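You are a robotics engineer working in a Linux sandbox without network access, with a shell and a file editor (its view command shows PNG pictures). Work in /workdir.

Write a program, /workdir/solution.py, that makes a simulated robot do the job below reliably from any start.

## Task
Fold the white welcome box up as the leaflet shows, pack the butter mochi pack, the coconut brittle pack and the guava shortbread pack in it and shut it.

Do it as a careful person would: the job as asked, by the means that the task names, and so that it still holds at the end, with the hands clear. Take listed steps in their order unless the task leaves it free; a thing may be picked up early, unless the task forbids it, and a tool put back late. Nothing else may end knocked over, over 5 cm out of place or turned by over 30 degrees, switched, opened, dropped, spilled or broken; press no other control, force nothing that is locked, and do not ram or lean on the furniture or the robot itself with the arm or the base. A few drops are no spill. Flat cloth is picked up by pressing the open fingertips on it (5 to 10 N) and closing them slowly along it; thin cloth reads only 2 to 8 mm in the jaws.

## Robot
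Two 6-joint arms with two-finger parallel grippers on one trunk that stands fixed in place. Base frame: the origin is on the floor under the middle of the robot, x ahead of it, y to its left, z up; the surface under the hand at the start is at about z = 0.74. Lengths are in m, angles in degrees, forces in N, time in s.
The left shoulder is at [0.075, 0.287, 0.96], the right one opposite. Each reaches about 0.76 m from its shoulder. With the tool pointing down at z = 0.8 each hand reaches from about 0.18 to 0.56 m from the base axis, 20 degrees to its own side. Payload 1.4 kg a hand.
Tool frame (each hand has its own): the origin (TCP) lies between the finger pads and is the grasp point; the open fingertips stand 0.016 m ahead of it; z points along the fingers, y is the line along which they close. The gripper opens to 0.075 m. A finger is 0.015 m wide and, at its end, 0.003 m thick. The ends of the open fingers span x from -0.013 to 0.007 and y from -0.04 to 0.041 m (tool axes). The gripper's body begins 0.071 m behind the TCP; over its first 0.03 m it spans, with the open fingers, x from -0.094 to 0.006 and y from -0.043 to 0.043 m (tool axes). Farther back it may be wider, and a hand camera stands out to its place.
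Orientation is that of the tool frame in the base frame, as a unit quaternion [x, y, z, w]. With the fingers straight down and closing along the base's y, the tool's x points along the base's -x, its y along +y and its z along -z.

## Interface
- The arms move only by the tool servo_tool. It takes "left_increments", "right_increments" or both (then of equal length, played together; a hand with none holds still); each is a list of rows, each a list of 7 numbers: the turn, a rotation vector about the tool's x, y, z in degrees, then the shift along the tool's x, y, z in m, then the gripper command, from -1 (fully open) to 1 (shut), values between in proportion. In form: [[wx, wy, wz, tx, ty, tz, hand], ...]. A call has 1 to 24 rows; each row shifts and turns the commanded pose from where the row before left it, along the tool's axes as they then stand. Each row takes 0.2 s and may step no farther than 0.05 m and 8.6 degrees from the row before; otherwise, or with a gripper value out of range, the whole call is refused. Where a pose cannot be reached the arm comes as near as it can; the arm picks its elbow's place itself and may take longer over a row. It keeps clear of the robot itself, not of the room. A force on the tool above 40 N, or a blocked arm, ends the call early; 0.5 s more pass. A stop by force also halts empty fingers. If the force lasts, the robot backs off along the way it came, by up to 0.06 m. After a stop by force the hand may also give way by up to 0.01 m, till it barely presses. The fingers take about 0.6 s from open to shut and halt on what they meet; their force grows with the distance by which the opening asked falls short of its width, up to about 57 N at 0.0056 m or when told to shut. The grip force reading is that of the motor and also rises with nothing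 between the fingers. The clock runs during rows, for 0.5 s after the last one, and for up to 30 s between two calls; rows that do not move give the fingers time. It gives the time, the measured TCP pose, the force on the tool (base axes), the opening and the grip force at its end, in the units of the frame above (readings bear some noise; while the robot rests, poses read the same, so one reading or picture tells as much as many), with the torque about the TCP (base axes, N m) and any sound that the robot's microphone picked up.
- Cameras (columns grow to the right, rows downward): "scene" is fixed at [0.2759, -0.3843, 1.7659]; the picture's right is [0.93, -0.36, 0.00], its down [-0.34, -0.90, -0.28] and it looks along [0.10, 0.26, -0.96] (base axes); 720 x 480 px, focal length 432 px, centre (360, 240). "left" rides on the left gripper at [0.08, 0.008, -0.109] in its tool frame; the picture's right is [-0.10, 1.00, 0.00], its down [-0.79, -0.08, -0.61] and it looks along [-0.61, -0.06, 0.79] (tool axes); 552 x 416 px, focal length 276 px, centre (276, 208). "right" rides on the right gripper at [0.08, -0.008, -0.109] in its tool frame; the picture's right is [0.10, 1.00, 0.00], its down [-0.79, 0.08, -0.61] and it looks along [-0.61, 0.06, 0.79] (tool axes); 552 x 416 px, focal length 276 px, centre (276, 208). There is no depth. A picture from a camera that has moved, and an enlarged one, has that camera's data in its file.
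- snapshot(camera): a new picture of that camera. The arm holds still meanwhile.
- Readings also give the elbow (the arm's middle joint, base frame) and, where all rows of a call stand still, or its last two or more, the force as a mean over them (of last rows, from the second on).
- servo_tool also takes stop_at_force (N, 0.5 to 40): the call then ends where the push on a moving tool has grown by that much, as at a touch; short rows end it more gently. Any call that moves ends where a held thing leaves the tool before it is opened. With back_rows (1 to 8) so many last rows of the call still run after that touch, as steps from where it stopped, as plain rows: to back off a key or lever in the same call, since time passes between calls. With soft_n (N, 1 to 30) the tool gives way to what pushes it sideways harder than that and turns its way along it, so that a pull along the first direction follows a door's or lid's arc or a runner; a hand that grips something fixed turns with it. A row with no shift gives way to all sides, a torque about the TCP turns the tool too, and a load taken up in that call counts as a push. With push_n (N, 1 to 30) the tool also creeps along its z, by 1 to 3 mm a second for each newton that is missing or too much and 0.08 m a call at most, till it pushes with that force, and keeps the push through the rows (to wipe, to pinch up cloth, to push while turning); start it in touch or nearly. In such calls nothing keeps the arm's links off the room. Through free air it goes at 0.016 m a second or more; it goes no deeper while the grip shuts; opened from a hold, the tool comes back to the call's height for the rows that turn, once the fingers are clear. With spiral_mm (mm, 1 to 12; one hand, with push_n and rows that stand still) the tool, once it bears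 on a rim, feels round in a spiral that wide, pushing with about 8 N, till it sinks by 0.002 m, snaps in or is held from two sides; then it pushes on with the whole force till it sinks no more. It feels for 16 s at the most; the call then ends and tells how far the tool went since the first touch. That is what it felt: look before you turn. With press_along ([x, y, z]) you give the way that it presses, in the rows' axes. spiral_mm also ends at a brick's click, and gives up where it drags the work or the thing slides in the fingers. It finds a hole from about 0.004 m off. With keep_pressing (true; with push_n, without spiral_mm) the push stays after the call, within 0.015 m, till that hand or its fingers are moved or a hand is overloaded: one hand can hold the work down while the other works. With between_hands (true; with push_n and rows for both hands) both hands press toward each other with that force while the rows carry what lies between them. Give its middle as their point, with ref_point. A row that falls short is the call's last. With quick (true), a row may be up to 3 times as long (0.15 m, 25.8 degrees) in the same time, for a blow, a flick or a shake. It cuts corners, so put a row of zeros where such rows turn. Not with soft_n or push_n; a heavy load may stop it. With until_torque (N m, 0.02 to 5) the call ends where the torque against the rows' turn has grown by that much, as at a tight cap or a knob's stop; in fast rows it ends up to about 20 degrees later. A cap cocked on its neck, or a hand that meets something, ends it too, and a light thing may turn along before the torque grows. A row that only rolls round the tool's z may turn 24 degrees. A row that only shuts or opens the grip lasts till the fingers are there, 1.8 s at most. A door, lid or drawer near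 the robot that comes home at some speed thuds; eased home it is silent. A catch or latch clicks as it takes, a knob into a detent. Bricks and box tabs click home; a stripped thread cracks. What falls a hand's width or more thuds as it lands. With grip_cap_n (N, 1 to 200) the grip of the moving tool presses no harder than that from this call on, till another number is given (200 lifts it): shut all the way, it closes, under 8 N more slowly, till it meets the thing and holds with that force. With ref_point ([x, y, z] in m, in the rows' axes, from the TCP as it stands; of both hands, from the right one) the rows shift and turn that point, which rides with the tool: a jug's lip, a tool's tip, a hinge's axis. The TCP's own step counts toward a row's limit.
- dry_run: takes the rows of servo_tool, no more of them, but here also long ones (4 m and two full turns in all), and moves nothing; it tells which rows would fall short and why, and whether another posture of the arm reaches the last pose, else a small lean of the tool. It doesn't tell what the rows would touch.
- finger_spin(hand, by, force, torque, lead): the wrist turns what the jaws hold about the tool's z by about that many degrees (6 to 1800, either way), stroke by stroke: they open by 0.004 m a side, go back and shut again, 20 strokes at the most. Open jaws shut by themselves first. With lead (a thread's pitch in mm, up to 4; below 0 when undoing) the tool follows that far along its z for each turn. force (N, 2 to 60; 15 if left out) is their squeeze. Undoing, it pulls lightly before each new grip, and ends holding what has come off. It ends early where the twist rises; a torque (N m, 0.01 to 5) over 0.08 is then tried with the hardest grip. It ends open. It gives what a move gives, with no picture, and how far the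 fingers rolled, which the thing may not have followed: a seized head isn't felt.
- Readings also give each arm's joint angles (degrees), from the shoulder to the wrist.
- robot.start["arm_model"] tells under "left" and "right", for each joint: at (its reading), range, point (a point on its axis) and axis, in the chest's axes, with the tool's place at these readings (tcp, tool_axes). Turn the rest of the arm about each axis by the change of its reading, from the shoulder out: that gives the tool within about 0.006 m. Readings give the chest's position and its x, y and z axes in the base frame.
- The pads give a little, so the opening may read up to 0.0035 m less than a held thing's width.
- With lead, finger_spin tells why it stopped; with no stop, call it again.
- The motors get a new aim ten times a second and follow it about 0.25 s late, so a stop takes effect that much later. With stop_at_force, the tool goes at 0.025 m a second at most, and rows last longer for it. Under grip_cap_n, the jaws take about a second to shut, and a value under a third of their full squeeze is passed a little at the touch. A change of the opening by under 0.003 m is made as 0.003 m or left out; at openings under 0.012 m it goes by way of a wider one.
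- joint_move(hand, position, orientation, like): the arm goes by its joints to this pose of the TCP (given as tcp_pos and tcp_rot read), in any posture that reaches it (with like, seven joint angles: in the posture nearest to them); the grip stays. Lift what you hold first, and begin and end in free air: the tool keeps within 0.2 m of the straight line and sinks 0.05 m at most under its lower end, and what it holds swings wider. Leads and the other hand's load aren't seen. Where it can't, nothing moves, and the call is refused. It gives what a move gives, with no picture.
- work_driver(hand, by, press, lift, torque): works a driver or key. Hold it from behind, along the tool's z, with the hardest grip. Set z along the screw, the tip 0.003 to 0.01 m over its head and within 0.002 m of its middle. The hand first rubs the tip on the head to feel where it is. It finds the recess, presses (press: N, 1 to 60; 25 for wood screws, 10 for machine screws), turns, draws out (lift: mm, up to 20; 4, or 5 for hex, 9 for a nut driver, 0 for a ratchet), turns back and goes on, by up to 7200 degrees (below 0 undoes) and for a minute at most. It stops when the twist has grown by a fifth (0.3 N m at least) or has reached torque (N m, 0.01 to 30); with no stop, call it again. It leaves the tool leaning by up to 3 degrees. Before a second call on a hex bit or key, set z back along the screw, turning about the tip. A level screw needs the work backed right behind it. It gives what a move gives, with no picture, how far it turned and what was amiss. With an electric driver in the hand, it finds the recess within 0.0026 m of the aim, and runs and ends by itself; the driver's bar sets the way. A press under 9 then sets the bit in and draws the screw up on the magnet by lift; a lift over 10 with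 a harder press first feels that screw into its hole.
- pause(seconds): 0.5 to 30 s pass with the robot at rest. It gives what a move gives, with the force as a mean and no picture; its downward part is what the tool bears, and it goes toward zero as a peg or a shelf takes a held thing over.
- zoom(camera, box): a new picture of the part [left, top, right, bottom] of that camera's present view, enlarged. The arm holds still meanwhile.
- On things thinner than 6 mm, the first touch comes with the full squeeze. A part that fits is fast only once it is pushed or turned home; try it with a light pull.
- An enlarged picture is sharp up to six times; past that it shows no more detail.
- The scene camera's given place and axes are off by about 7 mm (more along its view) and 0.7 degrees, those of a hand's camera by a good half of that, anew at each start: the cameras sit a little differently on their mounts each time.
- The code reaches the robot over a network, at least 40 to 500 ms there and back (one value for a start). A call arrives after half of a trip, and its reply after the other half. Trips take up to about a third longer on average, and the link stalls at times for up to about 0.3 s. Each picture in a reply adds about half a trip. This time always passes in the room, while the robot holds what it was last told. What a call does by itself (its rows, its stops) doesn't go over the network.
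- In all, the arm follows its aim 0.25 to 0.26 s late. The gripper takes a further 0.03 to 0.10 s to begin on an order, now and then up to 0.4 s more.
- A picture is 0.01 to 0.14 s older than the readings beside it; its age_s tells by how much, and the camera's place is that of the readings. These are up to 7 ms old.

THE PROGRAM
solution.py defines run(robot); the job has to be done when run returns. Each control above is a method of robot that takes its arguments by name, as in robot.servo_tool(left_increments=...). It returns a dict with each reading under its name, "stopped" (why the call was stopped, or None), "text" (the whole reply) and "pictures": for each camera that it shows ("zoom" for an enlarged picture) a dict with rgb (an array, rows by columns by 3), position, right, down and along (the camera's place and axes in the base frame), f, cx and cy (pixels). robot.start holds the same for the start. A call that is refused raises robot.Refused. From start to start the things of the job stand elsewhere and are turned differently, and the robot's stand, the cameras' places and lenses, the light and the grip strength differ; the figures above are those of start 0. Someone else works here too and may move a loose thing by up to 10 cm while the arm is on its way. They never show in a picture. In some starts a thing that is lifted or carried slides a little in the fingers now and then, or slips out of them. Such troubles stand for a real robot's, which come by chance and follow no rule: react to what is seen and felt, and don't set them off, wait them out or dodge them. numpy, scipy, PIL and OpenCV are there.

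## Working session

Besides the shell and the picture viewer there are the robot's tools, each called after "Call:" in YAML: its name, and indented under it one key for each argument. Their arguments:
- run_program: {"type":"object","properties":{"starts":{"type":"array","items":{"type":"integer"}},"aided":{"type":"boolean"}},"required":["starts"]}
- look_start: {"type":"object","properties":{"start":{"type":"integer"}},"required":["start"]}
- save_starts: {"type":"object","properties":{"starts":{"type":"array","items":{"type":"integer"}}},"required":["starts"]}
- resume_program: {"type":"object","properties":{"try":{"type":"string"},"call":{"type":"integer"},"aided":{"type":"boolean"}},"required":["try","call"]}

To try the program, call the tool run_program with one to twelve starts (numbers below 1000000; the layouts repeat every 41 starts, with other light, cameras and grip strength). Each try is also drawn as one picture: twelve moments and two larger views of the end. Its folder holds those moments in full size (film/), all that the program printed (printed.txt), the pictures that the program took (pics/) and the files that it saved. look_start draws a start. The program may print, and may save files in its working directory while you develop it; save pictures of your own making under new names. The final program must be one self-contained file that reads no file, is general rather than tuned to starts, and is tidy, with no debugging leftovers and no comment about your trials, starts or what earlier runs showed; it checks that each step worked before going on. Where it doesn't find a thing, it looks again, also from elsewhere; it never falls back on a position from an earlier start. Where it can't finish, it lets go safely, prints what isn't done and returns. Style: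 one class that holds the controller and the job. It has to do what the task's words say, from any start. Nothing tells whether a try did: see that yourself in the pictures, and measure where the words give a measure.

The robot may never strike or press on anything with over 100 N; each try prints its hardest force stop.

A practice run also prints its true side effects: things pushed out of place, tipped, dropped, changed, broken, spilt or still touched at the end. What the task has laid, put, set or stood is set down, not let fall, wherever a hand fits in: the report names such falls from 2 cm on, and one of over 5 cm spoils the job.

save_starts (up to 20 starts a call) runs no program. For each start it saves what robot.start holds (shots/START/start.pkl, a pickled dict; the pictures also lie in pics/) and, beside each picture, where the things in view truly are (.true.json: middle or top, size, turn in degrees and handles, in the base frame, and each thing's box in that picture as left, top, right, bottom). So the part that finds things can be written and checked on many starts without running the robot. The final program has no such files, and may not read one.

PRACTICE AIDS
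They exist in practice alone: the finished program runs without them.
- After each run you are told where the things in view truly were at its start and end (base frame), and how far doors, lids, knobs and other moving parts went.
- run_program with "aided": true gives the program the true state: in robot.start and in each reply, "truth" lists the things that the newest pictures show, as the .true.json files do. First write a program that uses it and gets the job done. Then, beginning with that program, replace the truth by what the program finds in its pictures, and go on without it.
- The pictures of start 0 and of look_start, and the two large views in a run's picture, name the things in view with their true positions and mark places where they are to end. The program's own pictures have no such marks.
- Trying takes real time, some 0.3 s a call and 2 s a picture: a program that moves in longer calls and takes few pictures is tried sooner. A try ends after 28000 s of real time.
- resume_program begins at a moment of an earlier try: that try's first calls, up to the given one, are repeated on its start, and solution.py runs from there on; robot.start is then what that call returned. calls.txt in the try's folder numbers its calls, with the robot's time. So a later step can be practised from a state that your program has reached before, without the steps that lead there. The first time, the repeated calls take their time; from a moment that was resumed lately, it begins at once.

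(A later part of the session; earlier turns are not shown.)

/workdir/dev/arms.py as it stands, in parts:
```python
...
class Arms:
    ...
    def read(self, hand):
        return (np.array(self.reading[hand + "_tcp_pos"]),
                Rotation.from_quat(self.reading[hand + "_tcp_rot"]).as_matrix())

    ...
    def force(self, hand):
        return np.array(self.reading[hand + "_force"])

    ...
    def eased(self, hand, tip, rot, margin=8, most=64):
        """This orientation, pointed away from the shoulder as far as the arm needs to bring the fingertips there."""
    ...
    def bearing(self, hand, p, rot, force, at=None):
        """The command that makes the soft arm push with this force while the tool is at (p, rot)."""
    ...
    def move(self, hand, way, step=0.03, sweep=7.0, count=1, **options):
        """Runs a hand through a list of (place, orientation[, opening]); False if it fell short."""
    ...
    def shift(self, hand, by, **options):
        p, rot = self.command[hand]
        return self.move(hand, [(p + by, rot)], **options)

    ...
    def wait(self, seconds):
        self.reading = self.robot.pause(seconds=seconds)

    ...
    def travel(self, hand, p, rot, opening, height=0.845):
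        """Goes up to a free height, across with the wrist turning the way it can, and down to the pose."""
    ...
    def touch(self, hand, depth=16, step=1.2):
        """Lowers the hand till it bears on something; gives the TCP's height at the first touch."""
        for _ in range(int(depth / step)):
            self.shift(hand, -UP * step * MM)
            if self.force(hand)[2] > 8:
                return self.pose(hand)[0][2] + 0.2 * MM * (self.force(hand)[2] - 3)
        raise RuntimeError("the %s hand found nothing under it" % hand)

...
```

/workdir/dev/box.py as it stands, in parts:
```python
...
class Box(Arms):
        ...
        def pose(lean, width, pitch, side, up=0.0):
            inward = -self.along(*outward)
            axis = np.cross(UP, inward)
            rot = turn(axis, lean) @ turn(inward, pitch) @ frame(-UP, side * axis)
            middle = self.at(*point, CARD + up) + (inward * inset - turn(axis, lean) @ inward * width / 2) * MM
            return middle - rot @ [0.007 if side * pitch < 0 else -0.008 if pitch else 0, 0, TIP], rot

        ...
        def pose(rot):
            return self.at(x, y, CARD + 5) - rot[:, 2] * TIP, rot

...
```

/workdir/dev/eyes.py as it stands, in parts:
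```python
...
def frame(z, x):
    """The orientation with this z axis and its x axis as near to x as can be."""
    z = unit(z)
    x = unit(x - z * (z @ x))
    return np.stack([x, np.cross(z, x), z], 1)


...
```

Call:
run_program:
  starts: [5,6,2,0]
  aided: true

```text
start 5: the program ran to its end; ended at 945 s after 675 calls; force stops 0; side effects: none; picture: runs/087_start5/film.png
truly, at the start (base frame, m): white welcome box middle [0.519, -0.19, 0.741], turned 170.0 degrees; butter mochi pack middle [0.431, 0.134, 0.751], turned 91.0 degrees; white welcome box inside top [0.519, -0.191, 0.743], turned 170.0 degrees; coconut brittle pack middle [0.577, 0.183, 0.749], turned -99.0 degrees; guava shortbread pack middle [0.583, 0.083, 0.75], turned -98.0 degrees; white welcome box right side middle [0.41, -0.171, 0.741], turned to 0.0 degrees (shut 90.0, open 0.0); white welcome box right front ear middle [0.43, -0.056, 0.741], turned to -0.0 degrees (shut 90.0, open 0.0); white welcome box inner wall middle [0.547, -0.022, 0.741], turned to 0.0 degrees (shut 90.0, open 0.0); white welcome box right back ear middle [0.391, -0.285, 0.741], turned to 0.0 degrees (shut 90.0, open 0.0); white welcome box wall top middle [0.543, -0.049, 0.741], turned to -0.0 degrees (shut 90.0, open 0.0); white welcome box front wall middle [0.538, -0.076, 0.741], turned to -0.0 degrees (shut 90.0, open 0.0); white welcome box back wall middle [0.5, -0.304, 0.741], turned to -0.0 degrees (shut 90.0, open 0.0); white welcome box right lid wing middle [0.382, -0.399, 0.741], turned to 0.0 degrees (shut 90.0, open 0.0); white welcome box left front ear middle [0.648, -0.092, 0.741], turned to -0.0 degrees (shut 90.0, open 0.0)
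truly, at the end (base frame, m): white welcome box middle [0.432, -0.188, 0.742], turned 179.0 degrees; butter mochi pack middle [0.436, -0.143, 0.754], turned 88.0 degrees; white welcome box inside top [0.432, -0.19, 0.743], turned 179.0 degrees; coconut brittle pack middle [0.577, 0.183, 0.749], turned -99.0 degrees; guava shortbread pack middle [0.583, 0.083, 0.75], turned -98.0 degrees; white welcome box wall top middle [0.434, -0.1, 0.789], turned to 93.2 degrees (shut 90.0, open 0.0); white welcome box inner wall middle [0.434, -0.104, 0.765], turned to 86.0 degrees (shut 90.0, open 0.0); white welcome box front wall middle [0.434, -0.096, 0.766], turned to 89.4 degrees (shut 90.0, open 0.0); white welcome box right front ear middle [0.377, -0.099, 0.766], turned to 89.6 degrees (shut 90.0, open 0.0); white welcome box right side middle [0.346, -0.186, 0.766], turned to 90.0 degrees (shut 90.0, open 0.0); white welcome box left front ear middle [0.492, -0.101, 0.766], turned to 89.6 degrees (shut 90.0, open 0.0); white welcome box left side middle [0.519, -0.19, 0.766], turned to 90.0 degrees (shut 90.0, open 0.0); white welcome box right back ear middle [0.37, -0.279, 0.766], turned to 81.2 degrees (shut 90.0, open 0.0); white welcome box left back ear middle [0.489, -0.28, 0.766], turned to 85.8 degrees (shut 90.0, open 0.0); white welcome box back wall middle [0.429, -0.304, 0.742], turned to -0.1 degrees (shut 90.0, open 0.0); white welcome box lid middle [0.427, -0.415, 0.741], turned to 0.1 degrees (shut 90.0, open 0.0)
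truly, parts that move: white welcome box right side turns from 90 (shut) to 0 (open) degrees: 0 at the start, 0 to 160.4 on the way, 90 at the end; white welcome box right front ear turns from 90 (shut) to 0 (open) degrees: -0 at the start, -77.2 to 156.7 on the way, 89.6 at the end; white welcome box inner wall turns from 90 (shut) to 0 (open) degrees: 0 at the start, 0 to 109.4 on the way, 86 at the end; white welcome box right back ear turns from 90 (shut) to 0 (open) degrees: 0 at the start, -77.2 to 156.6 on the way, 81.2 at the end; white welcome box wall top turns from 90 (shut) to 0 (open) degrees: -0 at the start, -0 to 96.7 on the way, 93.2 at the end; white welcome box front wall turns from 90 (shut) to 0 (open) degrees: -0 at the start, -0 to 90.8 on the way, 89.4 at the end; white welcome box back wall turns from 90 (shut) to 0 (open) degrees: -0 at the start, -0.5 to 6.1 on the way, -0.1 at the end; white welcome box right lid wing turns from 90 (shut) to 0 (open) degrees: 0 at the start, 0 to 0 on the way, 0 at the end
find_blank@4 calibrate@39 fold_sides@290 square_sides@395 fold_ears@526 reach_under@555 roll_front@600 seat@624 drive
    f(); j.reading=p.pause(seconds=0.5); j.save(f.__name__); j.state('\n== '+f.__name__); done.append('%s@%d'%(f.__name__,p.n))
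    ~^^
  File "/workdir/dev/box.py", line 531, in pack
    self.note(self.footprint(name).mean(0))
    ~~~~~~~~~^^^^^^^^^^^^^^^^^^^^^^^^^^^^^^
  File "/workdir/dev/runner.py", line 26, in note
    if w[0] in HANDS: print(w[1][5:9],end=' ')
       ^^^^^^^^^^^^^
ValueError: The truth value of an array with more than one element is ambiguous. Use a.any() or a.all()

 [675] t945 [0.432, -0.188] 179.0  fw=89 iw=86 lbe=86 lfe=90 ls=90 rbe=81 rfe=90 rs=90 wt=93

start 6: the program ran to its end; ended at 912 s after 642 calls; force stops 2, the hardest at 40 N; side effects: none; picture: runs/087_start6/film.png
truly, at the start (base frame, m): white welcome box middle [0.404, -0.141, 0.741], turned 162.0 degrees; butter mochi pack middle [0.291, 0.138, 0.751], turned -169.0 degrees; white welcome box inside top [0.403, -0.143, 0.743], turned 162.0 degrees; coconut brittle pack middle [0.516, 0.181, 0.749], turned 11.0 degrees; guava shortbread pack middle [0.406, 0.194, 0.75], turned 109.0 degrees; white welcome box right side middle [0.298, -0.108, 0.741], turned to 0.0 degrees (shut 90.0, open 0.0); white welcome box right back ear middle [0.263, -0.217, 0.741], turned to 0.0 degrees (shut 90.0, open 0.0); white welcome box right front ear middle [0.334, 0.004, 0.741], turned to -0.0 degrees (shut 90.0, open 0.0); white welcome box back wall middle [0.368, -0.252, 0.741], turned to -0.0 degrees (shut 90.0, open 0.0); white welcome box front wall middle [0.439, -0.031, 0.741], turned to -0.0 degrees (shut 90.0, open 0.0); white welcome box inner wall middle [0.455, 0.021, 0.741], turned to 0.0 degrees (shut 90.0, open 0.0); white welcome box wall top middle [0.447, -0.005, 0.741], turned to -0.0 degrees (shut 90.0, open 0.0); white welcome box left side middle [0.509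, -0.175, 0.741], turned to 0.0 degrees (shut 90.0, open 0.0); white welcome box right lid wing middle [0.238, -0.329, 0.741], turned to 0.0 degrees (shut 90.0, open 0.0); white welcome box left back ear middle [0.474, -0.285, 0.741], turned to 0.0 degrees (shut 90.0, open 0.0); white welcome box lid middle [0.335, -0.357, 0.741], turned to 0.0 degrees (shut 90.0, open 0.0)
truly, at the end (base frame, m): white welcome box middle [0.392, -0.141, 0.741], turned 179.0 degrees; butter mochi pack middle [0.291, 0.138, 0.751], turned -169.0 degrees; white welcome box inside top [0.392, -0.143, 0.743], turned 179.0 degrees; coconut brittle pack middle [0.516, 0.181, 0.749], turned 11.0 degrees; guava shortbread pack middle [0.406, 0.194, 0.75], turned 109.0 degrees; white welcome box wall top middle [0.394, -0.053, 0.79], turned to 80.1 degrees (shut 90.0, open 0.0); white welcome box inner wall middle [0.394, -0.057, 0.767], turned to 98.9 degrees (shut 90.0, open 0.0); white welcome box front wall middle [0.394, -0.05, 0.766], turned to 89.5 degrees (shut 90.0, open 0.0); white welcome box left front ear middle [0.451, -0.054, 0.765], turned to 89.6 degrees (shut 90.0, open 0.0); white welcome box right front ear middle [0.337, -0.052, 0.765], turned to 89.6 degrees (shut 90.0, open 0.0); white welcome box left side middle [0.478, -0.143, 0.766], turned to 90.2 degrees (shut 90.0, open 0.0); white welcome box right side middle [0.306, -0.14, 0.766], turned to 91.6 degrees (shut 90.0, open 0.0); white welcome box left back ear middle [0.449, -0.233, 0.765], turned to 84.5 degrees (shut 90.0, open 0.0); white welcome box right back ear middle [0.331, -0.231, 0.765], turned to 83.7 degrees (shut 90.0, open 0.0); white welcome box back wall middle [0.389, -0.257, 0.741], turned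 to 0.0 degrees (shut 90.0, open 0.0); white welcome box lid middle [0.387, -0.368, 0.741], turned to -0.0 degrees (shut 90.0, open 0.0)
truly, parts that move: white welcome box right side turns from 90 (shut) to 0 (open) degrees: 0 at the start, 0 to 160.2 on the way, 91.6 at the end; white welcome box right back ear turns from 90 (shut) to 0 (open) degrees: 0 at the start, -76.5 to 159.3 on the way, 83.7 at the end; white welcome box right front ear turns from 90 (shut) to 0 (open) degrees: -0 at the start, -76.5 to 154.3 on the way, 89.6 at the end; white welcome box back wall turns from 90 (shut) to 0 (open) degrees: -0 at the start, -0.2 to 6.9 on the way, 0 at the end; white welcome box front wall turns from 90 (shut) to 0 (open) degrees: -0 at the start, -0.3 to 91.1 on the way, 89.5 at the end; white welcome box inner wall turns from 90 (shut) to 0 (open) degrees: 0 at the start, 0 to 109.5 on the way, 98.9 at the end; white welcome box wall top turns from 90 (shut) to 0 (open) degrees: -0 at the start, -0 to 97.9 on the way, 80.1 at the end; white welcome box left side turns from 90 (shut) to 0 (open) degrees: 0 at the start, 0 to 161.1 on the way, 90.2 at the end
find_blank@4 calibrate@40 fold_sides@337 square_sides@440 fold_ears@544 reach_under@573 roll_front@618 FAIL the right hand found nothing under it
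 [642] t912 [0.392, -0.141] 179.0  fw=90 iw=99 lbe=84 lfe=90 ls=90 rbe=84 rfe=90 rs=92 wt=80

start 2: the program ran to its end; ended at 1086 s after 615 calls; force stops 0; side effects: none; picture: runs/087_start2/film.png
truly, at the start (base frame, m): white welcome box middle [0.478, -0.1, 0.741], turned 169.0 degrees; butter mochi pack middle [0.445, 0.218, 0.751], turned -91.0 degrees; white welcome box inside top [0.478, -0.102, 0.743], turned 169.0 degrees; coconut brittle pack middle [0.611, 0.229, 0.749], turned -109.0 degrees; guava shortbread pack middle [0.529, 0.146, 0.75], turned -87.0 degrees; white welcome box right side middle [0.369, -0.078, 0.741], turned to 0.0 degrees (shut 90.0, open 0.0); white welcome box right back ear middle [0.347, -0.191, 0.741], turned to 0.0 degrees (shut 90.0, open 0.0); white welcome box right front ear middle [0.392, 0.037, 0.741], turned to -0.0 degrees (shut 90.0, open 0.0); white welcome box back wall middle [0.455, -0.213, 0.741], turned to -0.0 degrees (shut 90.0, open 0.0); white welcome box front wall middle [0.501, 0.014, 0.741], turned to -0.0 degrees (shut 90.0, open 0.0); white welcome box right lid wing middle [0.334, -0.305, 0.741], turned to 0.0 degrees (shut 90.0, open 0.0); white welcome box wall top middle [0.506, 0.041, 0.741], turned to -0.0 degrees (shut 90.0, open 0.0); white welcome box inner wall middle [0.511, 0.067, 0.741], turned to 0.0 degrees (shut 90.0, open 0.0); white welcome box lid middle [0.434, -0.322, 0.741], turned to 0.0 degrees (shut 90.0, open 0.0); white welcome box left side middle [0.587, -0.121, 0.741], turned to 0.0 degrees (shut 90.0, open 0.0); white welcome box left back ear middle [0.564, -0.234, 0.741], turned to 0.0 degrees (shut 90.0, open 0.0)
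truly, at the end (base frame, m): white welcome box middle [0.411, -0.106, 0.742], turned -179.0 degrees; butter mochi pack middle [0.445, 0.218, 0.751], turned -91.0 degrees; white welcome box inside top [0.411, -0.108, 0.743], turned -179.0 degrees; coconut brittle pack middle [0.611, 0.229, 0.749], turned -109.0 degrees; guava shortbread pack middle [0.529, 0.146, 0.75], turned -87.0 degrees; white welcome box inner wall middle [0.409, -0.009, 0.792], turned to 63.9 degrees (shut 90.0, open 0.0); white welcome box wall top middle [0.408, 0.014, 0.782], turned to 49.8 degrees (shut 90.0, open 0.0); white welcome box front wall middle [0.409, 0.0, 0.76], turned to 51.4 degrees (shut 90.0, open 0.0); white welcome box right front ear middle [0.352, -0.018, 0.765], turned to 87.6 degrees (shut 90.0, open 0.0); white welcome box left front ear middle [0.466, -0.016, 0.765], turned to 87.6 degrees (shut 90.0, open 0.0); white welcome box right side middle [0.324, -0.108, 0.766], turned to 90.3 degrees (shut 90.0, open 0.0); white welcome box left side middle [0.497, -0.105, 0.766], turned to 90.3 degrees (shut 90.0, open 0.0); white welcome box right back ear middle [0.353, -0.198, 0.765], turned to 85.1 degrees (shut 90.0, open 0.0); white welcome box left back ear middle [0.472, -0.196, 0.765], turned to 85.3 degrees (shut 90.0, open 0.0); white welcome box back wall middle [0.413, -0.222, 0.742], turned to -0.0 degrees (shut 90.0, open 0.0); white welcome box lid middle [0.415, -0.333, 0.741], turned to 0.0 degrees (shut 90.0, open 0.0)
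truly, parts that move: white welcome box right side turns from 90 (shut) to 0 (open) degrees: 0 at the start, 0 to 160.3 on the way, 90.3 at the end; white welcome box right back ear turns from 90 (shut) to 0 (open) degrees: 0 at the start, -76.9 to 158.6 on the way, 85.1 at the end; white welcome box right front ear turns from 90 (shut) to 0 (open) degrees: -0 at the start, -76.9 to 153.6 on the way, 87.6 at the end; white welcome box back wall turns from 90 (shut) to 0 (open) degrees: -0 at the start, -0.7 to 6 on the way, -0 at the end; white welcome box front wall turns from 90 (shut) to 0 (open) degrees: -0 at the start, -0 to 91 on the way, 51.4 at the end; white welcome box right lid wing turns from 90 (shut) to 0 (open) degrees: 0 at the start, 0 to 0 on the way, 0 at the end; white welcome box wall top turns from 90 (shut) to 0 (open) degrees: -0 at the start, -0 to 97.8 on the way, 49.8 at the end; white welcome box inner wall turns from 90 (shut) to 0 (open) degrees: 0 at the start, 0 to 109.8 on the way, 63.9 at the end
find_blank@4 calibrate@41 fold_sides@309 square_sides@409 fold_ears@515 reach_under@544 roll_front@590 FAIL the front wall's tabs did not click home
 [615] t1086 [0.411, -0.106] -179.0  fw=51 iw=64 lbe=85 lfe=88 ls=90 rbe=85 rfe=88 rs=90 wt=50

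start 0: the program ran to its end; ended at 1061 s after 637 calls; force stops 0; side effects: none; picture: runs/087_start0/film.png
truly, at the start (base frame, m): white welcome box middle [0.503, -0.211, 0.741], turned 170.0 degrees; butter mochi pack middle [0.438, 0.161, 0.751], turned 90.0 degrees; white welcome box inside top [0.503, -0.213, 0.743], turned 170.0 degrees; coconut brittle pack middle [0.566, 0.03, 0.749], turned -109.0 degrees; guava shortbread pack middle [0.418, 0.014, 0.75], turned 0.0 degrees; white welcome box right side middle [0.394, -0.192, 0.741], turned to 0.0 degrees (shut 90.0, open 0.0); white welcome box right back ear middle [0.374, -0.306, 0.741], turned to 0.0 degrees (shut 90.0, open 0.0); white welcome box right front ear middle [0.414, -0.076, 0.741], turned to -0.0 degrees (shut 90.0, open 0.0); white welcome box back wall middle [0.483, -0.325, 0.741], turned to -0.0 degrees (shut 90.0, open 0.0); white welcome box right lid wing middle [0.364, -0.42, 0.741], turned to 0.0 degrees (shut 90.0, open 0.0); white welcome box front wall middle [0.523, -0.097, 0.741], turned to -0.0 degrees (shut 90.0, open 0.0); white welcome box wall top middle [0.527, -0.07, 0.741], turned to -0.0 degrees (shut 90.0, open 0.0); white welcome box inner wall middle [0.532, -0.043, 0.741], turned to 0.0 degrees (shut 90.0, open 0.0); white welcome box lid middle [0.464, -0.434, 0.741], turned to 0.0 degrees (shut 90.0, open 0.0); white welcome box left side middle [0.612, -0.23, 0.741], turned to 0.0 degrees (shut 90.0, open 0.0); white welcome box left back ear middle [0.592, -0.343, 0.741], turned to 0.0 degrees (shut 90.0, open 0.0)
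truly, at the end (base frame, m): white welcome box middle [0.434, -0.233, 0.742], turned -178.0 degrees; butter mochi pack middle [0.38, -0.085, 0.751], turned 92.0 degrees; white welcome box inside top [0.434, -0.235, 0.743], turned -178.0 degrees; coconut brittle pack middle [0.566, 0.03, 0.749], turned -109.0 degrees; guava shortbread pack middle [0.386, 0.022, 0.75], turned -32.0 degrees; white welcome box wall top middle [0.432, -0.145, 0.789], turned to 93.4 degrees (shut 90.0, open 0.0); white welcome box front wall middle [0.432, -0.141, 0.766], turned to 89.4 degrees (shut 90.0, open 0.0); white welcome box inner wall middle [0.432, -0.149, 0.765], turned to 85.8 degrees (shut 90.0, open 0.0); white welcome box right side middle [0.349, -0.236, 0.766], turned to 91.6 degrees (shut 90.0, open 0.0); white welcome box left side middle [0.521, -0.231, 0.766], turned to 90.2 degrees (shut 90.0, open 0.0); white welcome box right lid wing middle [0.34, -0.466, 0.742], turned to 0.0 degrees (shut 90.0, open 0.0); white welcome box right back ear middle [0.378, -0.326, 0.765], turned to 84.6 degrees (shut 90.0, open 0.0); white welcome box left back ear middle [0.497, -0.323, 0.765], turned to 82.3 degrees (shut 90.0, open 0.0); white welcome box lid middle [0.441, -0.459, 0.742], turned to -0.1 degrees (shut 90.0, open 0.0); white welcome box back wall middle [0.438, -0.349, 0.742], turned to 0.1 degrees (shut 90.0, open 0.0); white welcome box lid flap middle [0.444, -0.565, 0.741], turned to 0.0 degrees (shut 90.0, open 0.0)
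truly, parts that move: white welcome box right side turns from 90 (shut) to 0 (open) degrees: 0 at the start, 0 to 160.6 on the way, 91.6 at the end; white welcome box right back ear turns from 90 (shut) to 0 (open) degrees: 0 at the start, -77.6 to 159.6 on the way, 84.6 at the end; white welcome box right front ear turns from 90 (shut) to 0 (open) degrees: -0 at the start, -77.6 to 154.9 on the way, 89.6 at the end; white welcome box back wall turns from 90 (shut) to 0 (open) degrees: -0 at the start, -0.4 to 8.2 on the way, 0.1 at the end; white welcome box right lid wing turns from 90 (shut) to 0 (open) degrees: 0 at the start, 0 to 0 on the way, 0 at the end; white welcome box front wall turns from 90 (shut) to 0 (open) degrees: -0 at the start, -0 to 90.6 on the way, 89.4 at the end; white welcome box wall top turns from 90 (shut) to 0 (open) degrees: -0 at the start, -0 to 97.5 on the way, 93.4 at the end; white welcome box inner wall turns from 90 (shut) to 0 (open) degrees: 0 at the start, 0 to 109.7 on the way, 85.8 at the end
find_blank@4 calibrate@40 fold_sides@281 square_sides@387 fold_ears@488 reach_under@517 roll_front@562 seat@586 drive
    f(); j.reading=p.pause(seconds=0.5); j.save(f.__name__); j.state('\n== '+f.__name__); done.append('%s@%d'%(f.__name__,p.n))
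    ~^^
  File "/workdir/dev/box.py", line 531, in pack
    self.note(self.footprint(name).mean(0))
    ~~~~~~~~~^^^^^^^^^^^^^^^^^^^^^^^^^^^^^^
  File "/workdir/dev/runner.py", line 26, in note
    if w[0] in HANDS: print(w[1][5:9],end=' ')
       ^^^^^^^^^^^^^
ValueError: The truth value of an array with more than one element is ambiguous. Use a.any() or a.all()

 [637] t1060 [0.434, -0.233] -178.0  fw=89 iw=86 lbe=82 lfe=90 ls=90 rbe=85 rfe=90 rs=92 wt=93
```

```bash
cd /workdir/dev; sed -i 's/if w\[0\] in HANDS:/if isinstance(w[0],str) and w[0] in HANDS:/' runner.py; echo "#### 5"; sed -n '/== fold_sides/,$p' ../runs/087_start5/log.txt | cut -c1-1000 | grep -v '^  File\|^    '; for s in 6 2 0; do echo "#### $s"; sed -n '/== reach_under/,$p' ../runs/087_start$s/log.txt | cut -c1-1000| grep -v '^  File\|^    '; done
```

```text
#### 5
== fold_sides [290] t437 [0.4, -0.191] 179.0  ls=73 rs=77
  Lr 0.83 (-5,0,0.7);1/1/1/0/<17,2,0>  Lr 0.86 (-4,-2,0.5) rs=77-1;  Ll 0.86 (-4,1,-0.0);2/2/3/5/0:77/w0/F25 1/1/1/1/78 d2 F1; 90 d2 F1; 103 d3 F2; 116 d4 F1; 127 d3 F1; 138:136/w0/F2    -1; 141:140/w0/F7    -3; 144:143/w0/F10    -4; 147:146/w0/F12    -5; 150:149/w0/F15    -6; 153:156/w0/F12    -6; 157:160/w0/F16    -7;   Lr 0.84 (-5,0,0.6) rs=95-0 rfe=-42+42 rbe=-42+0;
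  Ll 0.87 (-4,2,0.2);1/1/0/1/0:95/w0/F23 1/1/1/0/78 d4 F-3; 90 d3 F-3; 97 d4 F-2; 110 d5 F-0; 128 d3 F-1; 138:137/w0/F6    -1; 141:141/w0/F7    0; 144:144/w0/F11    1; 147:147/w0/F12    1; 150:149/w0/F13    1; 153:158/w0/F12    1; 157:161/w0/F17    1;   Lr 0.82 (-4,0,0.4) ls=95-0 lfe=-43+42 lbe=-43-1;

== square_sides [395] t572 [0.417, -0.189] 179.0  lbe=-43 lfe=-43 ls=95 rbe=-42 rfe=-42 rs=95
1/1/1/1/-24,94 d1 F2; -10,94 d1 F1; 10,94 d1 F0; 38,93 d2 F2; 62,92 d2 F2; 85,92 d1 F2; 112,92 d1 F3; 138,90 d0 F2; 154,88 d1 F-0; 157,88 d1 F-2;   Lr 0.70 (-4,-0,0.4) rs=88+7 rbe=82+0;
1/2/0/1/-28,95 d3 F-2; -8,95 d1 F-2; 13,95 d2 F-3; 28,94 d7 F-2; 53,93 d7 F-1; 81,92 d4 F1; 104,92 d4 F1; 136,93 d6 F2; 160,92 d4 F5; 160,90 d2 F4;   Lr 0.57 (-5,-0,0.4) rs=88+6 ls=86+9 lbe=84+2;  Lr 0.71 (-5,-1,0.3) rs=88+7 ls=86+8 lbe=84-18;
1/0/2/0/84,86 d2 F-2; 95,86 d1 F-3; 118,86 d2 F2; 154,86 d2 F1; 154,83 d1 F1;   Lr 0.57 (-5,-1,0.4) rs=88+7 ls=83+11 lbe=86+2;  Lr 0.71 (-4,-1,0.3) rs=88+7 ls=83+11 lbe=86+4;
  Lr 0.70 (-4,2,0.4) rs=88+6 ls=83+10;1/0/1/0/0:88/w0/F18 0/0/0/0/-19,88 d2 F-2; -2,88 d2 F0; 15,88 d2 F1; 42,88 d2 F1; 65,89 d2 F1; 90,90 d2 F1; 113,90 d0 F2; 138,89 d2 F1; 155,88 d2 F1; 157,88 d3 F-2;   Ll 0.27 (-5,2,0.6) rs=88+7 ls=83+10 rfe=82+12;  Ll 0.62 (-3,3,0.2) rs=88+7 ls=83+10 rfe=82+0;
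3/1/1/1/-27,82 d4 F-2; -7,82 d1 F-3; 17,87 d1 F-1; 39,89 d1 F-3; 58,89 d2 F-2; 83,88 d3 F2; 110,88 d2 F2; 136,88 d2 F2; 159,85 d2 F2; 160,85 d1 F2;   Ll 0.56 (-2,1,-0.1) rs=88+6 ls=85+7 lfe=84+4;  Ll 0.63 (-2,4,0.1) rs=88+7 ls=85+9 lfe=84+6;

== fold_ears [526] t749 [0.417, -0.189] 179.0  lbe=86 lfe=84 ls=85 rbe=81 rfe=82 rs=88
  Ll 0.75 (-6,4,0.0) rs=88+5 ls=85+6 lfe=84+6;  Lr 0.63 (-6,2,-0.2) ls=85+7 lfe=84+6;1/1/0/1/ [539] t768 [0.414, -0.196] 178.0 tilt 12 bw=6 lbe=86 lfe=84 ls=85 rbe=81 rfe=82 rs=89
0,-0,-0,89,85,82,84 d2 F2; 0,-0,-0,89,85,82,84 d1 F2; 24,8,7,89,85,83,84 d5 F-4<0,6,0>; 36,8,7,91,85,88,84 d3 F-4; 53,8,6,91,85,88,84 d3 F-1<0,-3,-1>; 64,7,6,88,85,87,86 d2 F1<-1,-3,0>;   Ll 0.68 (0,4,0.5) ls=85+6 lfe=84+5 fw=34+0;
== reach_under [555] t791 [0.412, -0.195] 177.0  fw=34 lbe=86 lfe=84 ls=85 rbe=81 rfe=84 rs=89
  Lr 0.85 (-3,1,0.5);1/0/1/1/0:89/w0/F20   Ll 0.81 (-4,2,0.5);1/1/1/0/48,2,2,88,85,85,84 d1 F2; 59,4,4,88,85,86,85 d2 F2; 74,5,4,88,85,88,87 d1 F1; 88,5,4,88,85,90,89 d1 F1; 91,24,12,88,85,90,91 d2 F4; 91,54,12,88,85,95,95 d3 F4; 91,72,11,88,86,95,97 d6 F3; 87,88,12,89,89,91,92 d9 F3; 85,92,20,90,90,89,89 d11 F8; 88,97,37,90,90,90,90 d12 F4; 88,97,53,90,90,90,90 d11 F2; 89,97,57,90,90,90,90 d10 F1; 0:90,71,109,90,90,90,90/w10/F1<-1,2,0> 1:90,71,109,90,90,90,90/w10/F14 
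== roll_front [600] t844 [0.412, -0.194] 177.0  fw=90 iw=104 lbe=86 lfe=90 ls=90 rbe=81 rfe=90 rs=90 wt=75
  Lr 0.69 (-5,2,0.4) rfe=90-7 wt=75+15 iw=104-18;1/1/1/0/ >>617 heard: click, click
14:90,84,95,90,90,90,90/w0/F14 22:90,94,86,90,90,90,90/w0/F21   Lr 0.76 (-5,2,0.2) rfe=90-7;
== seat [624] t872 [0.412, -0.194] 177.0  fw=89 iw=86 lbe=86 lfe=90 ls=90 rbe=81 rfe=90 rs=90 wt=93
  Lr 0.77 (-5,3,0.3) rfe=90-7;1/1/0/0/<20,2,2>  Lr 0.70 (-5,2,0.7) rs=90-0 rfe=90-7 lbe=86+5; Pg(574,86,172)e(-8,3,0) Pc(569,185,170)e(-7,2,0) Pg(573,90,172)e(-9,7,0) Pc(567,190,170)e(-9,7,0) Pb(422,141,1)e(-8,7,0)   butter mochi pack right [20, 0, 21] [422.8 141.1 181.1] [ 430.4 -154.7  179.7];  Pg(576,87,172)e(-6,4,0) Pc(571,188,171)e(-5,5,0) Pb(423,136,1)e(-7,2,0)5/1/1/0/   held 43.7 3.7;   Lr 0.71 (-4,3,-0.0) rfe=90-7;0/0/1/0/1/0/   w 43.4 F 3; <0,4,0>  Lr 0.76 (-4,-1,0.3) rfe=90-7; Pg(576,85,172)e(-6,2,0) Pc(734,338,43)e(157,155,52) Pb(432,-141,0)e(-3,1,2)drive
ValueError: The truth value of an array with more than one element is ambiguous. Use a.any() or a.all()

#### 6
== reach_under [573] t834 [0.394, -0.144] 179.0  fw=35 lbe=84 lfe=83 ls=82 rbe=84 rfe=89 rs=92
  Lr 0.67 (3,3,0.5) ls=82+10 rfe=89-8 lfe=83+6;1/1/1/2/0:92/w0/F32   Ll 0.72 (4,4,0.2) ls=82+9 rfe=88-7;1/1/1/1/46,2,2,92,82,88,83 d2 F1; 59,4,3,92,82,89,83 d1 F-1; 72,4,4,92,82,89,86 d2 F2; 88,4,4,92,82,90,89 d1 F1; 91,18,12,92,82,94,92 d3 F4; 91,49,12,92,83,103,96 d3 F4; 91,66,13,92,85,103,99 d4 F7; 90,82,11,92,88,90,96 d7 F6; 87,98,14,92,90,90,90 d8 F6; 88,98,37,92,90,90,90 d9 F6; 88,98,54,92,90,90,90 d8 F5; 89,98,61,92,90,90,90 d8 F4; 0:90,71,109,92,90,90,90/w10/F5  >>615 heard: click, click
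1:90,80,100,92,90,90,90/w10/F15  >>616 stopped in row 1 (left hand): the force on the tool passed its limit at 40 N 

== roll_front [618] t885 [0.392, -0.142] 179.0  fw=90 iw=99 lbe=84 lfe=90 ls=90 rbe=84 rfe=90 rs=92 wt=80
  Lr 0.69 (5,3,0.2) rfe=90-8 wt=80+8 iw=99-16;0/2/1/2/FAIL the right hand found nothing under it
#### 2
== reach_under [544] t975 [0.411, -0.106] -179.0  fw=38 lbe=85 lfe=83 ls=83 rbe=85 rfe=85 rs=89
  Lr 0.62 (7,-1,-0.5) ls=83+7;1/1/0/1/0:89/w0/F21   Ll 0.75 (6,-1,-0.2) ls=83+7;1/1/1/1/46,2,1,89,83,86,83 d2 F1; 59,3,2,89,83,87,84 d2 F-1; 72,4,3,89,83,88,86 d2 F-1; 87,4,3,89,83,89,89 d2 F1; 91,17,12,89,83,92,92 d2 F4; 91,47,12,88,83,99,95 d2 F4; 91,68,12,88,85,100,98 d3 F5; 91,77,11,88,87,92,98 d10 F6; 89,97,12,90,90,90,91 d10 F5; 89,98,30,90,90,90,90 d14 F6; 89,98,49,90,90,90,90 d12 F5; 89,97,59,90,90,90,90 d11 F4; 0:90,70,109,90,90,90,90/w10/F6 1:90,71,109,90,90,90,90/w10/F17 
== roll_front [590] t1042 [0.411, -0.106] -179.0  fw=90 iw=108 lbe=85 lfe=90 ls=90 rbe=85 rfe=90 rs=90 wt=70
  Lr 0.56 (4,-8,-0.1) fw=51+38 wt=53+37 iw=64+21;  Lr 0.69 (2,-6,0.5) fw=51+42 wt=53+37 iw=64+21;0/1/0/1/14:51,51,71,90,90,89,89/w0/F15 22:52,46,76,90,90,92,92/w0/F22 FAIL the front wall's tabs did not click home
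#### 0
== reach_under [517] t871 [0.395, -0.243] -178.0  fw=36 lbe=82 lfe=86 ls=88 rbe=85 rfe=85 rs=90
  Lr 0.85 (-6,-7,-2.1);1/1/1/1/0:90/w0/F24   Ll 0.84 (-7,-8,-1.9);2/1/0/1/48,2,2,89,88,86,86 d2 F2; 61,4,3,89,88,87,87 d2 F1; 74,4,4,89,88,88,88 d1 F2; 88,4,4,89,88,90,90 d2 F2; 91,25,12,89,88,90,90 d3 F4; 91,61,11,89,88,90,90 d1 F4; 90,74,10,89,88,90,90 d8 F5; 88,86,10,89,89,90,90 d12 F3; 87,98,13,90,90,90,90 d14 F6; 88,97,30,90,90,90,90 d16 F5; 88,97,49,90,90,90,90 d15 F5; 89,97,58,90,90,90,90 d12 F1; 0:90,70,110,90,90,90,90/w9/F2 1:90,71,109,90,90,90,90/w9/F16<-1,2,1> 
== roll_front [562] t933 [0.395, -0.241] -178.0  fw=90 iw=103 lbe=82 lfe=90 ls=90 rbe=85 rfe=90 rs=90 wt=76
  Lr 0.67 (-4,-5,-2.2) wt=76+14 iw=103-17;1/1/1/1/ >>579 heard: click, click
14:90,94,86,90,90,90,90/w0/F18 22:90,94,86,90,90,90,90/w0/F24   Lr 0.68 (-5,-6,-2.2);
== seat [586] t966 [0.395, -0.241] -178.0  fw=89 iw=86 lbe=82 lfe=90 ls=90 rbe=85 rfe=90 rs=90 wt=93
  Lr 0.81 (-5,-8,-2.3);1/0/2/2/<39,9,0>  Lr 0.84 (-6,-9,-1.9) rs=92-0 wt=93-5; Pc(564,21,159)e(-1,-8,-1) Pc(561,22,159)e(-4,-7,-1) Pb(438,156,178)e(0,-4,-1) Pc(568,17,159)e(2,-12,-1) Pc(570,20,161)e(4,-9,0) Pg(391,11,58)e(5,-10,0) Pb(441,148,1)e(3,-12,1)   butter mochi pack left [12, 0, 0] [441.  148.8 181.1] [377.3 -91.8 180.1];  Pb(439,153,178)e(1,-7,-1)1/1/1/0/   held 43.7 4.4; 1/0/1/   w 43.4 F 4;   Ll 0.73 (-6,-9,-2.3); Pc(761,313,30)e(195,283,49) Pg(387,15,56)e(1,-6,-1) Pb(377,-91,179)e(-2,-6,-2)drive
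ValueError: The truth value of an array with more than one element is ambiguous. Use a.any() or a.all()
```

```bash
cd /workdir/runs/087_start6; ls . film | tr '\n' ' ' | cut -c1-900; echo; tail -22 calls.txt | cut -c1-200; grep -h -o '.\{120\}>>[0-9]* stopped.\{60\}' log.txt; grep -c 'side (' log.txt; grep -h 'side (' log.txt | sed 's/.*\(right side\|left side\)/\1/' | cut -c1-300 | tail -7
```

```text
.: calls.txt film film.png log.txt look0054.pkl look0076.pkl look0079.pkl look0102.pkl look0105.pkl look0129.pkl look0132.pkl look0160.pkl look0163.pkl look0176.pkl look0179.pkl look0205.pkl look0208.pkl look0235.pkl look0238.pkl look0251.pkl look0254.pkl look0286.pkl look0289.pkl look0302.pkl look0305.pkl look0336.pkl look0340.pkl look0355.pkl look0360.pkl look0398.pkl look0403.pkl look0439.pkl look0461.pkl look0481.pkl look0486.pkl look0521.pkl look0541.pkl look0547.pkl look0550.pkl look0572.pkl look0577.pkl look0593.pkl look0624.pkl pics printed.txt solution.py  film: 00_0s.png 01_85s.png 02_145s.png 03_252s.png 04_326s.png 05_447s.png 06_498s.png 07_594s.png 08_678s.png 09_796s.png 10_841s.png 11_912s.png 

621 891.8 s servo_tool
622 896.2 s servo_tool
623 896.2 s snapshot
624 896.4 s snapshot
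625 898.2 s servo_tool
626 899.2 s servo_tool
627 900.2 s servo_tool
628 901.2 s servo_tool
629 902.2 s servo_tool
630 903.0 s servo_tool
631 903.8 s servo_tool
632 904.5 s servo_tool
633 905.3 s servo_tool
634 906.1 s servo_tool
635 906.9 s servo_tool
636 907.7 s servo_tool
637 908.5 s servo_tool
638 909.2 s servo_tool
639 910.0 s servo_tool
640 910.8 s servo_tool
641 911.6 s servo_tool
642 912.4 s servo_tool
,0.4) rs=82-1;  Lr 0.81 (3,2,0.3);1/1/1/2/   left side (0, 1) ease 4.3 up -1.7; 0:36/w75/F30 0:36/w75/F30 0:36/w75/F30  >>273 stopped in row 2 (right hand): the force on the tool passed its lim
8
right side (0, -1) ease 4.5 up 1.4; 0:16/w74/F20 0:16/w74/F23 0:16/w74/F23 0:16/w67/F23 0:17/w64/F25 0:17/w64/F25 99:55/w48/F24<4,-1,0>   Lr 0.87 (4,3,0.6) rs=28-2;
right side (0, -1) ease 4.5 up 1.3; 0:28/w75/F19 0:28/w75/F22 0:28/w75/F22 0:28/w67/F25 0:29/w62/F25 0:30/w62/F24 99:93/w39/F26   Lr 0.86 (3,3,0.5) rs=51-1;
right side (0, -1) ease 4.5 up 1.6; 0:51/w75/F20 0:51/w75/F21 0:51/w75/F24 13:59/w63/F25 21:71/w59/F28 29:82/w56/F26 32:95/w47/F26 32:108/w36/F24 32:122/w25/F23 32:137/w17/F22 32:140/w13/F25 99:142/w12/F24   Lr 0.84 (3,2,0.7) rs=82+0;
left side (0, 1) ease 4.2 up -0.9; -3:0/w61/F26 -3:0/w61/F26 -3:0/w61/F27 -3:0/w52/F26 -3:1/w52/F27  >>199 stopped in row 9 (right hand): the held thing left the tool
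left side (0, 1) ease 4.3 up -2.0; 0:16/w74/F30 0:16/w74/F30 0:16/w74/F30 0:17/w66/F30 0:18/w66/F29 99:61/w43/F18<-26,-6,2> <-3,-2,0>  Lr 0.88 (3,2,0.6) ls=37+1;
left side (0, 1) ease 4.3 up -1.7; 0:36/w75/F30 0:36/w75/F30 0:36/w75/F30  >>273 stopped in row 2 (right hand): the force on the tool passed its limit at 40 N 
left side (0, 1) ease 4.3 up -2.3; 0:40/w75/F30 0:40/w75/F30 0:40/w75/F31 14:60/w60/F27 22:72/w56/F26 31:83/w52/F24 40:95/w47/F20 44:110/w37/F19<-4,-1,0> 44:127/w23/F21  >>329 stopped in row 2 (right hand): the held thing left the tool
```

View /workdir/runs/087_start6/film.png

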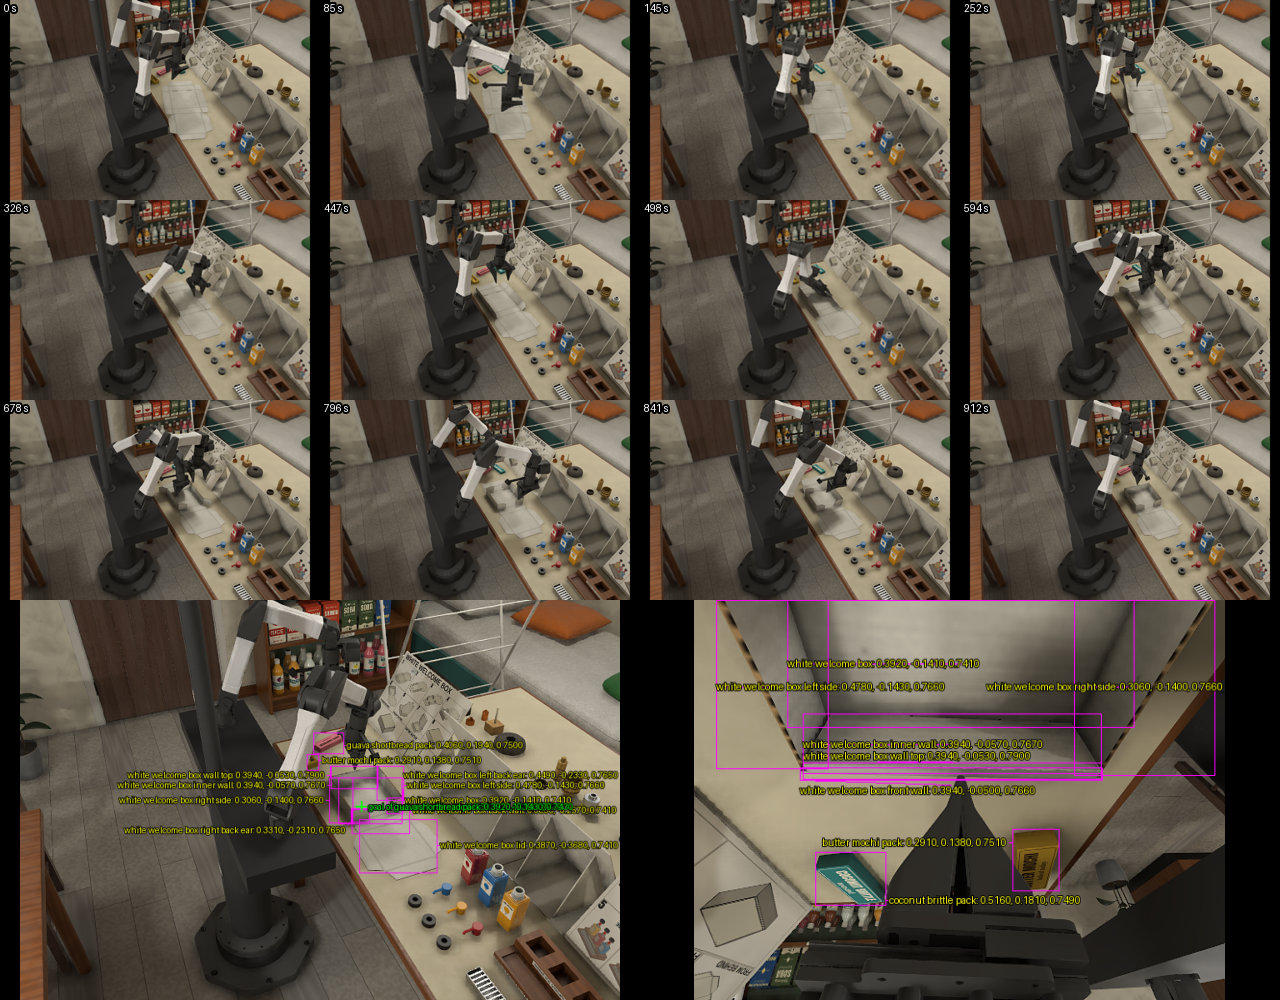

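```bash
cd /workdir; cp solution.py dev/stub_main.py; cat > solution.py <<'E'
import sys; sys.path.insert(0,'/workdir/dev')
from box import *
np.set_printoptions(precision=1,suppress=True)
def run(robot):
    j=Box(robot); rot=frame(-UP,np.array([-1.,0,0]))
    def show(t): print(t,[(h,j.force(h),(j.sent[h][0]-j.read(h)[0])/MM) for h in HANDS])
    for h,p in (('right',[0.45,-0.42,0.765]),('left',[0.5,-0.16,0.765])):
        r=j.eased(h,np.array(p),rot); j.travel(h,np.array(p),r,0); show('free'); j.touch(h,30)
        if h=='right': j.move(h,[j.bearing(h,j.pose(h)[0],r,-24*UP)],count=3); show('pressed')
    j.shift('left',-UP*0.03,step=0.003); print(j.reading['stopped'],[l for l in j.reading['text'].splitlines() if not l.startswith(('left_','right_','chest'))]); show('stopped')
    j.wait(1); show('later')
    j.shift('right',UP*0.04); j.wait(1); show('lifted')
E
```

```text
(no output)
```

Call:
run_program:
  starts: [0]
  aided: true

```text
start 0: the program crashed; ended at 49 s after 42 calls; force stops 0; side effects: wb box is still touched; wb box lid is still touched; picture: runs/088_start0/film.png
truly, at the start (base frame, m): white welcome box middle [0.503, -0.211, 0.741], turned 170.0 degrees; butter mochi pack middle [0.438, 0.161, 0.751], turned 90.0 degrees; white welcome box inside top [0.503, -0.213, 0.743], turned 170.0 degrees; coconut brittle pack middle [0.566, 0.03, 0.749], turned -109.0 degrees; guava shortbread pack middle [0.418, 0.014, 0.75], turned 0.0 degrees; white welcome box right side middle [0.394, -0.192, 0.741], turned to 0.0 degrees (shut 90.0, open 0.0); white welcome box right back ear middle [0.374, -0.306, 0.741], turned to 0.0 degrees (shut 90.0, open 0.0); white welcome box right front ear middle [0.414, -0.076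, 0.741], turned to -0.0 degrees (shut 90.0, open 0.0); white welcome box back wall middle [0.483, -0.325, 0.741], turned to -0.0 degrees (shut 90.0, open 0.0); white welcome box right lid wing middle [0.364, -0.42, 0.741], turned to 0.0 degrees (shut 90.0, open 0.0); white welcome box front wall middle [0.523, -0.097, 0.741], turned to -0.0 degrees (shut 90.0, open 0.0); white welcome box wall top middle [0.527, -0.07, 0.741], turned to -0.0 degrees (shut 90.0, open 0.0); white welcome box inner wall middle [0.532, -0.043, 0.741], turned to 0.0 degrees (shut 90.0, open 0.0); white welcome box lid middle [0.464, -0.434, 0.741], turned to 0.0 degrees (shut 90.0, open 0.0); white welcome box left side middle [0.612, -0.23, 0.741], turned to 0.0 degrees (shut 90.0, open 0.0); white welcome box left back ear middle [0.592, -0.343, 0.741], turned to 0.0 degrees (shut 90.0, open 0.0)
truly, at the end (base frame, m): white welcome box middle [0.503, -0.211, 0.741], turned 170.0 degrees; butter mochi pack middle [0.438, 0.161, 0.751], turned 90.0 degrees; white welcome box inside top [0.502, -0.213, 0.743], turned 170.0 degrees; coconut brittle pack middle [0.566, 0.03, 0.749], turned -109.0 degrees; guava shortbread pack middle [0.418, 0.014, 0.75], turned 0.0 degrees; white welcome box lid middle [0.464, -0.434, 0.741], turned to 0.0 degrees (shut 90.0, open 0.0); white welcome box front wall middle [0.523, -0.097, 0.741], turned to 0.0 degrees (shut 90.0, open 0.0); white welcome box right lid wing middle [0.364, -0.42, 0.741], turned to 0.1 degrees (shut 90.0, open 0.0); white welcome box back wall middle [0.483, -0.325, 0.741], turned to -0.0 degrees (shut 90.0, open 0.0); white welcome box wall top middle [0.527, -0.07, 0.742], turned to -0.0 degrees (shut 90.0, open 0.0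); white welcome box right side middle [0.394, -0.192, 0.742], turned to 0.0 degrees (shut 90.0, open 0.0); white welcome box left lid wing middle [0.563, -0.454, 0.741], turned to 0.0 degrees (shut 90.0, open 0.0); white welcome box lid flap middle [0.446, -0.538, 0.741], turned to 0.0 degrees (shut 90.0, open 0.0); white welcome box left side middle [0.612, -0.23, 0.741], turned to -0.0 degrees (shut 90.0, open 0.0); white welcome box right front ear middle [0.414, -0.076, 0.742], turned to 0.0 degrees (shut 90.0, open 0.0); white welcome box inner wall middle [0.532, -0.043, 0.742], turned to -0.0 degrees (shut 90.0, open 0.0)
truly, parts that move: white welcome box right side turns from 90 (shut) to 0 (open) degrees: 0 at the start, 0 to 0 on the way, 0 at the end; white welcome box right back ear turns from 90 (shut) to 0 (open) degrees: 0 at the start, 0 to 0 on the way, 0 at the end; white welcome box right front ear turns from 90 (shut) to 0 (open) degrees: -0 at the start, -0 to -0 on the way, 0 at the end; white welcome box back wall turns from 90 (shut) to 0 (open) degrees: -0 at the start, -0 to -0 on the way, -0 at the end; white welcome box right lid wing turns from 90 (shut) to 0 (open) degrees: 0 at the start, 0 to 0.1 on the way, 0.1 at the end; white welcome box front wall turns from 90 (shut) to 0 (open) degrees: -0 at the start, -0 to -0 on the way, 0 at the end; white welcome box wall top turns from 90 (shut) to 0 (open) degrees: -0 at the start, -0 to -0 on the way, -0 at the end; white welcome box inner wall turns from 90 (shut) to 0 (open) degrees: 0 at the start, 0 to 0 on the way, -0 at the end
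free [('left', array([-0.7,  1. , -0.5]), array([0., 0., 0.])), ('right', array([-3.8,  0.6,  0.9]), array([-0.1, -1.2, -1.5]))]
pressed [('left', array([-0.3, -0.1,  0.2]), array([-0.1,  0. , -0.1])), ('right', array([ 3. , -0.9, 26.2]), array([  1.3,   1.9, -14.8]))]
free [('left', array([-2.3,  2.1,  1.6]), array([ 3.2, -1.4,  1.4])), ('right', array([ 2.5, -0.5, 25.2]), array([  1.2,   1.5, -14.8]))]
Traceback (most recent call last):
  File "solution.py", line 8, in run
    r=j.eased(h,np.array(p),rot); j.travel(h,np.array(p),r,0); show('free'); j.touch(h,30)
                                                                             ~~~~~~~^^^^^^
  File "/workdir/dev/arms.py", line 232, in touch
    raise RuntimeError("the %s hand found nothing under it" % hand)
RuntimeError: the left hand found nothing under it
```

```bash
cd /workdir; sed -i 's/\[0.45,-0.42,0.765\]/[0.45,-0.47,0.765]/; s/\[0.5,-0.16,0.765\]/[0.33,0.1,0.765]/' solution.py
```

```text
(no output)
```

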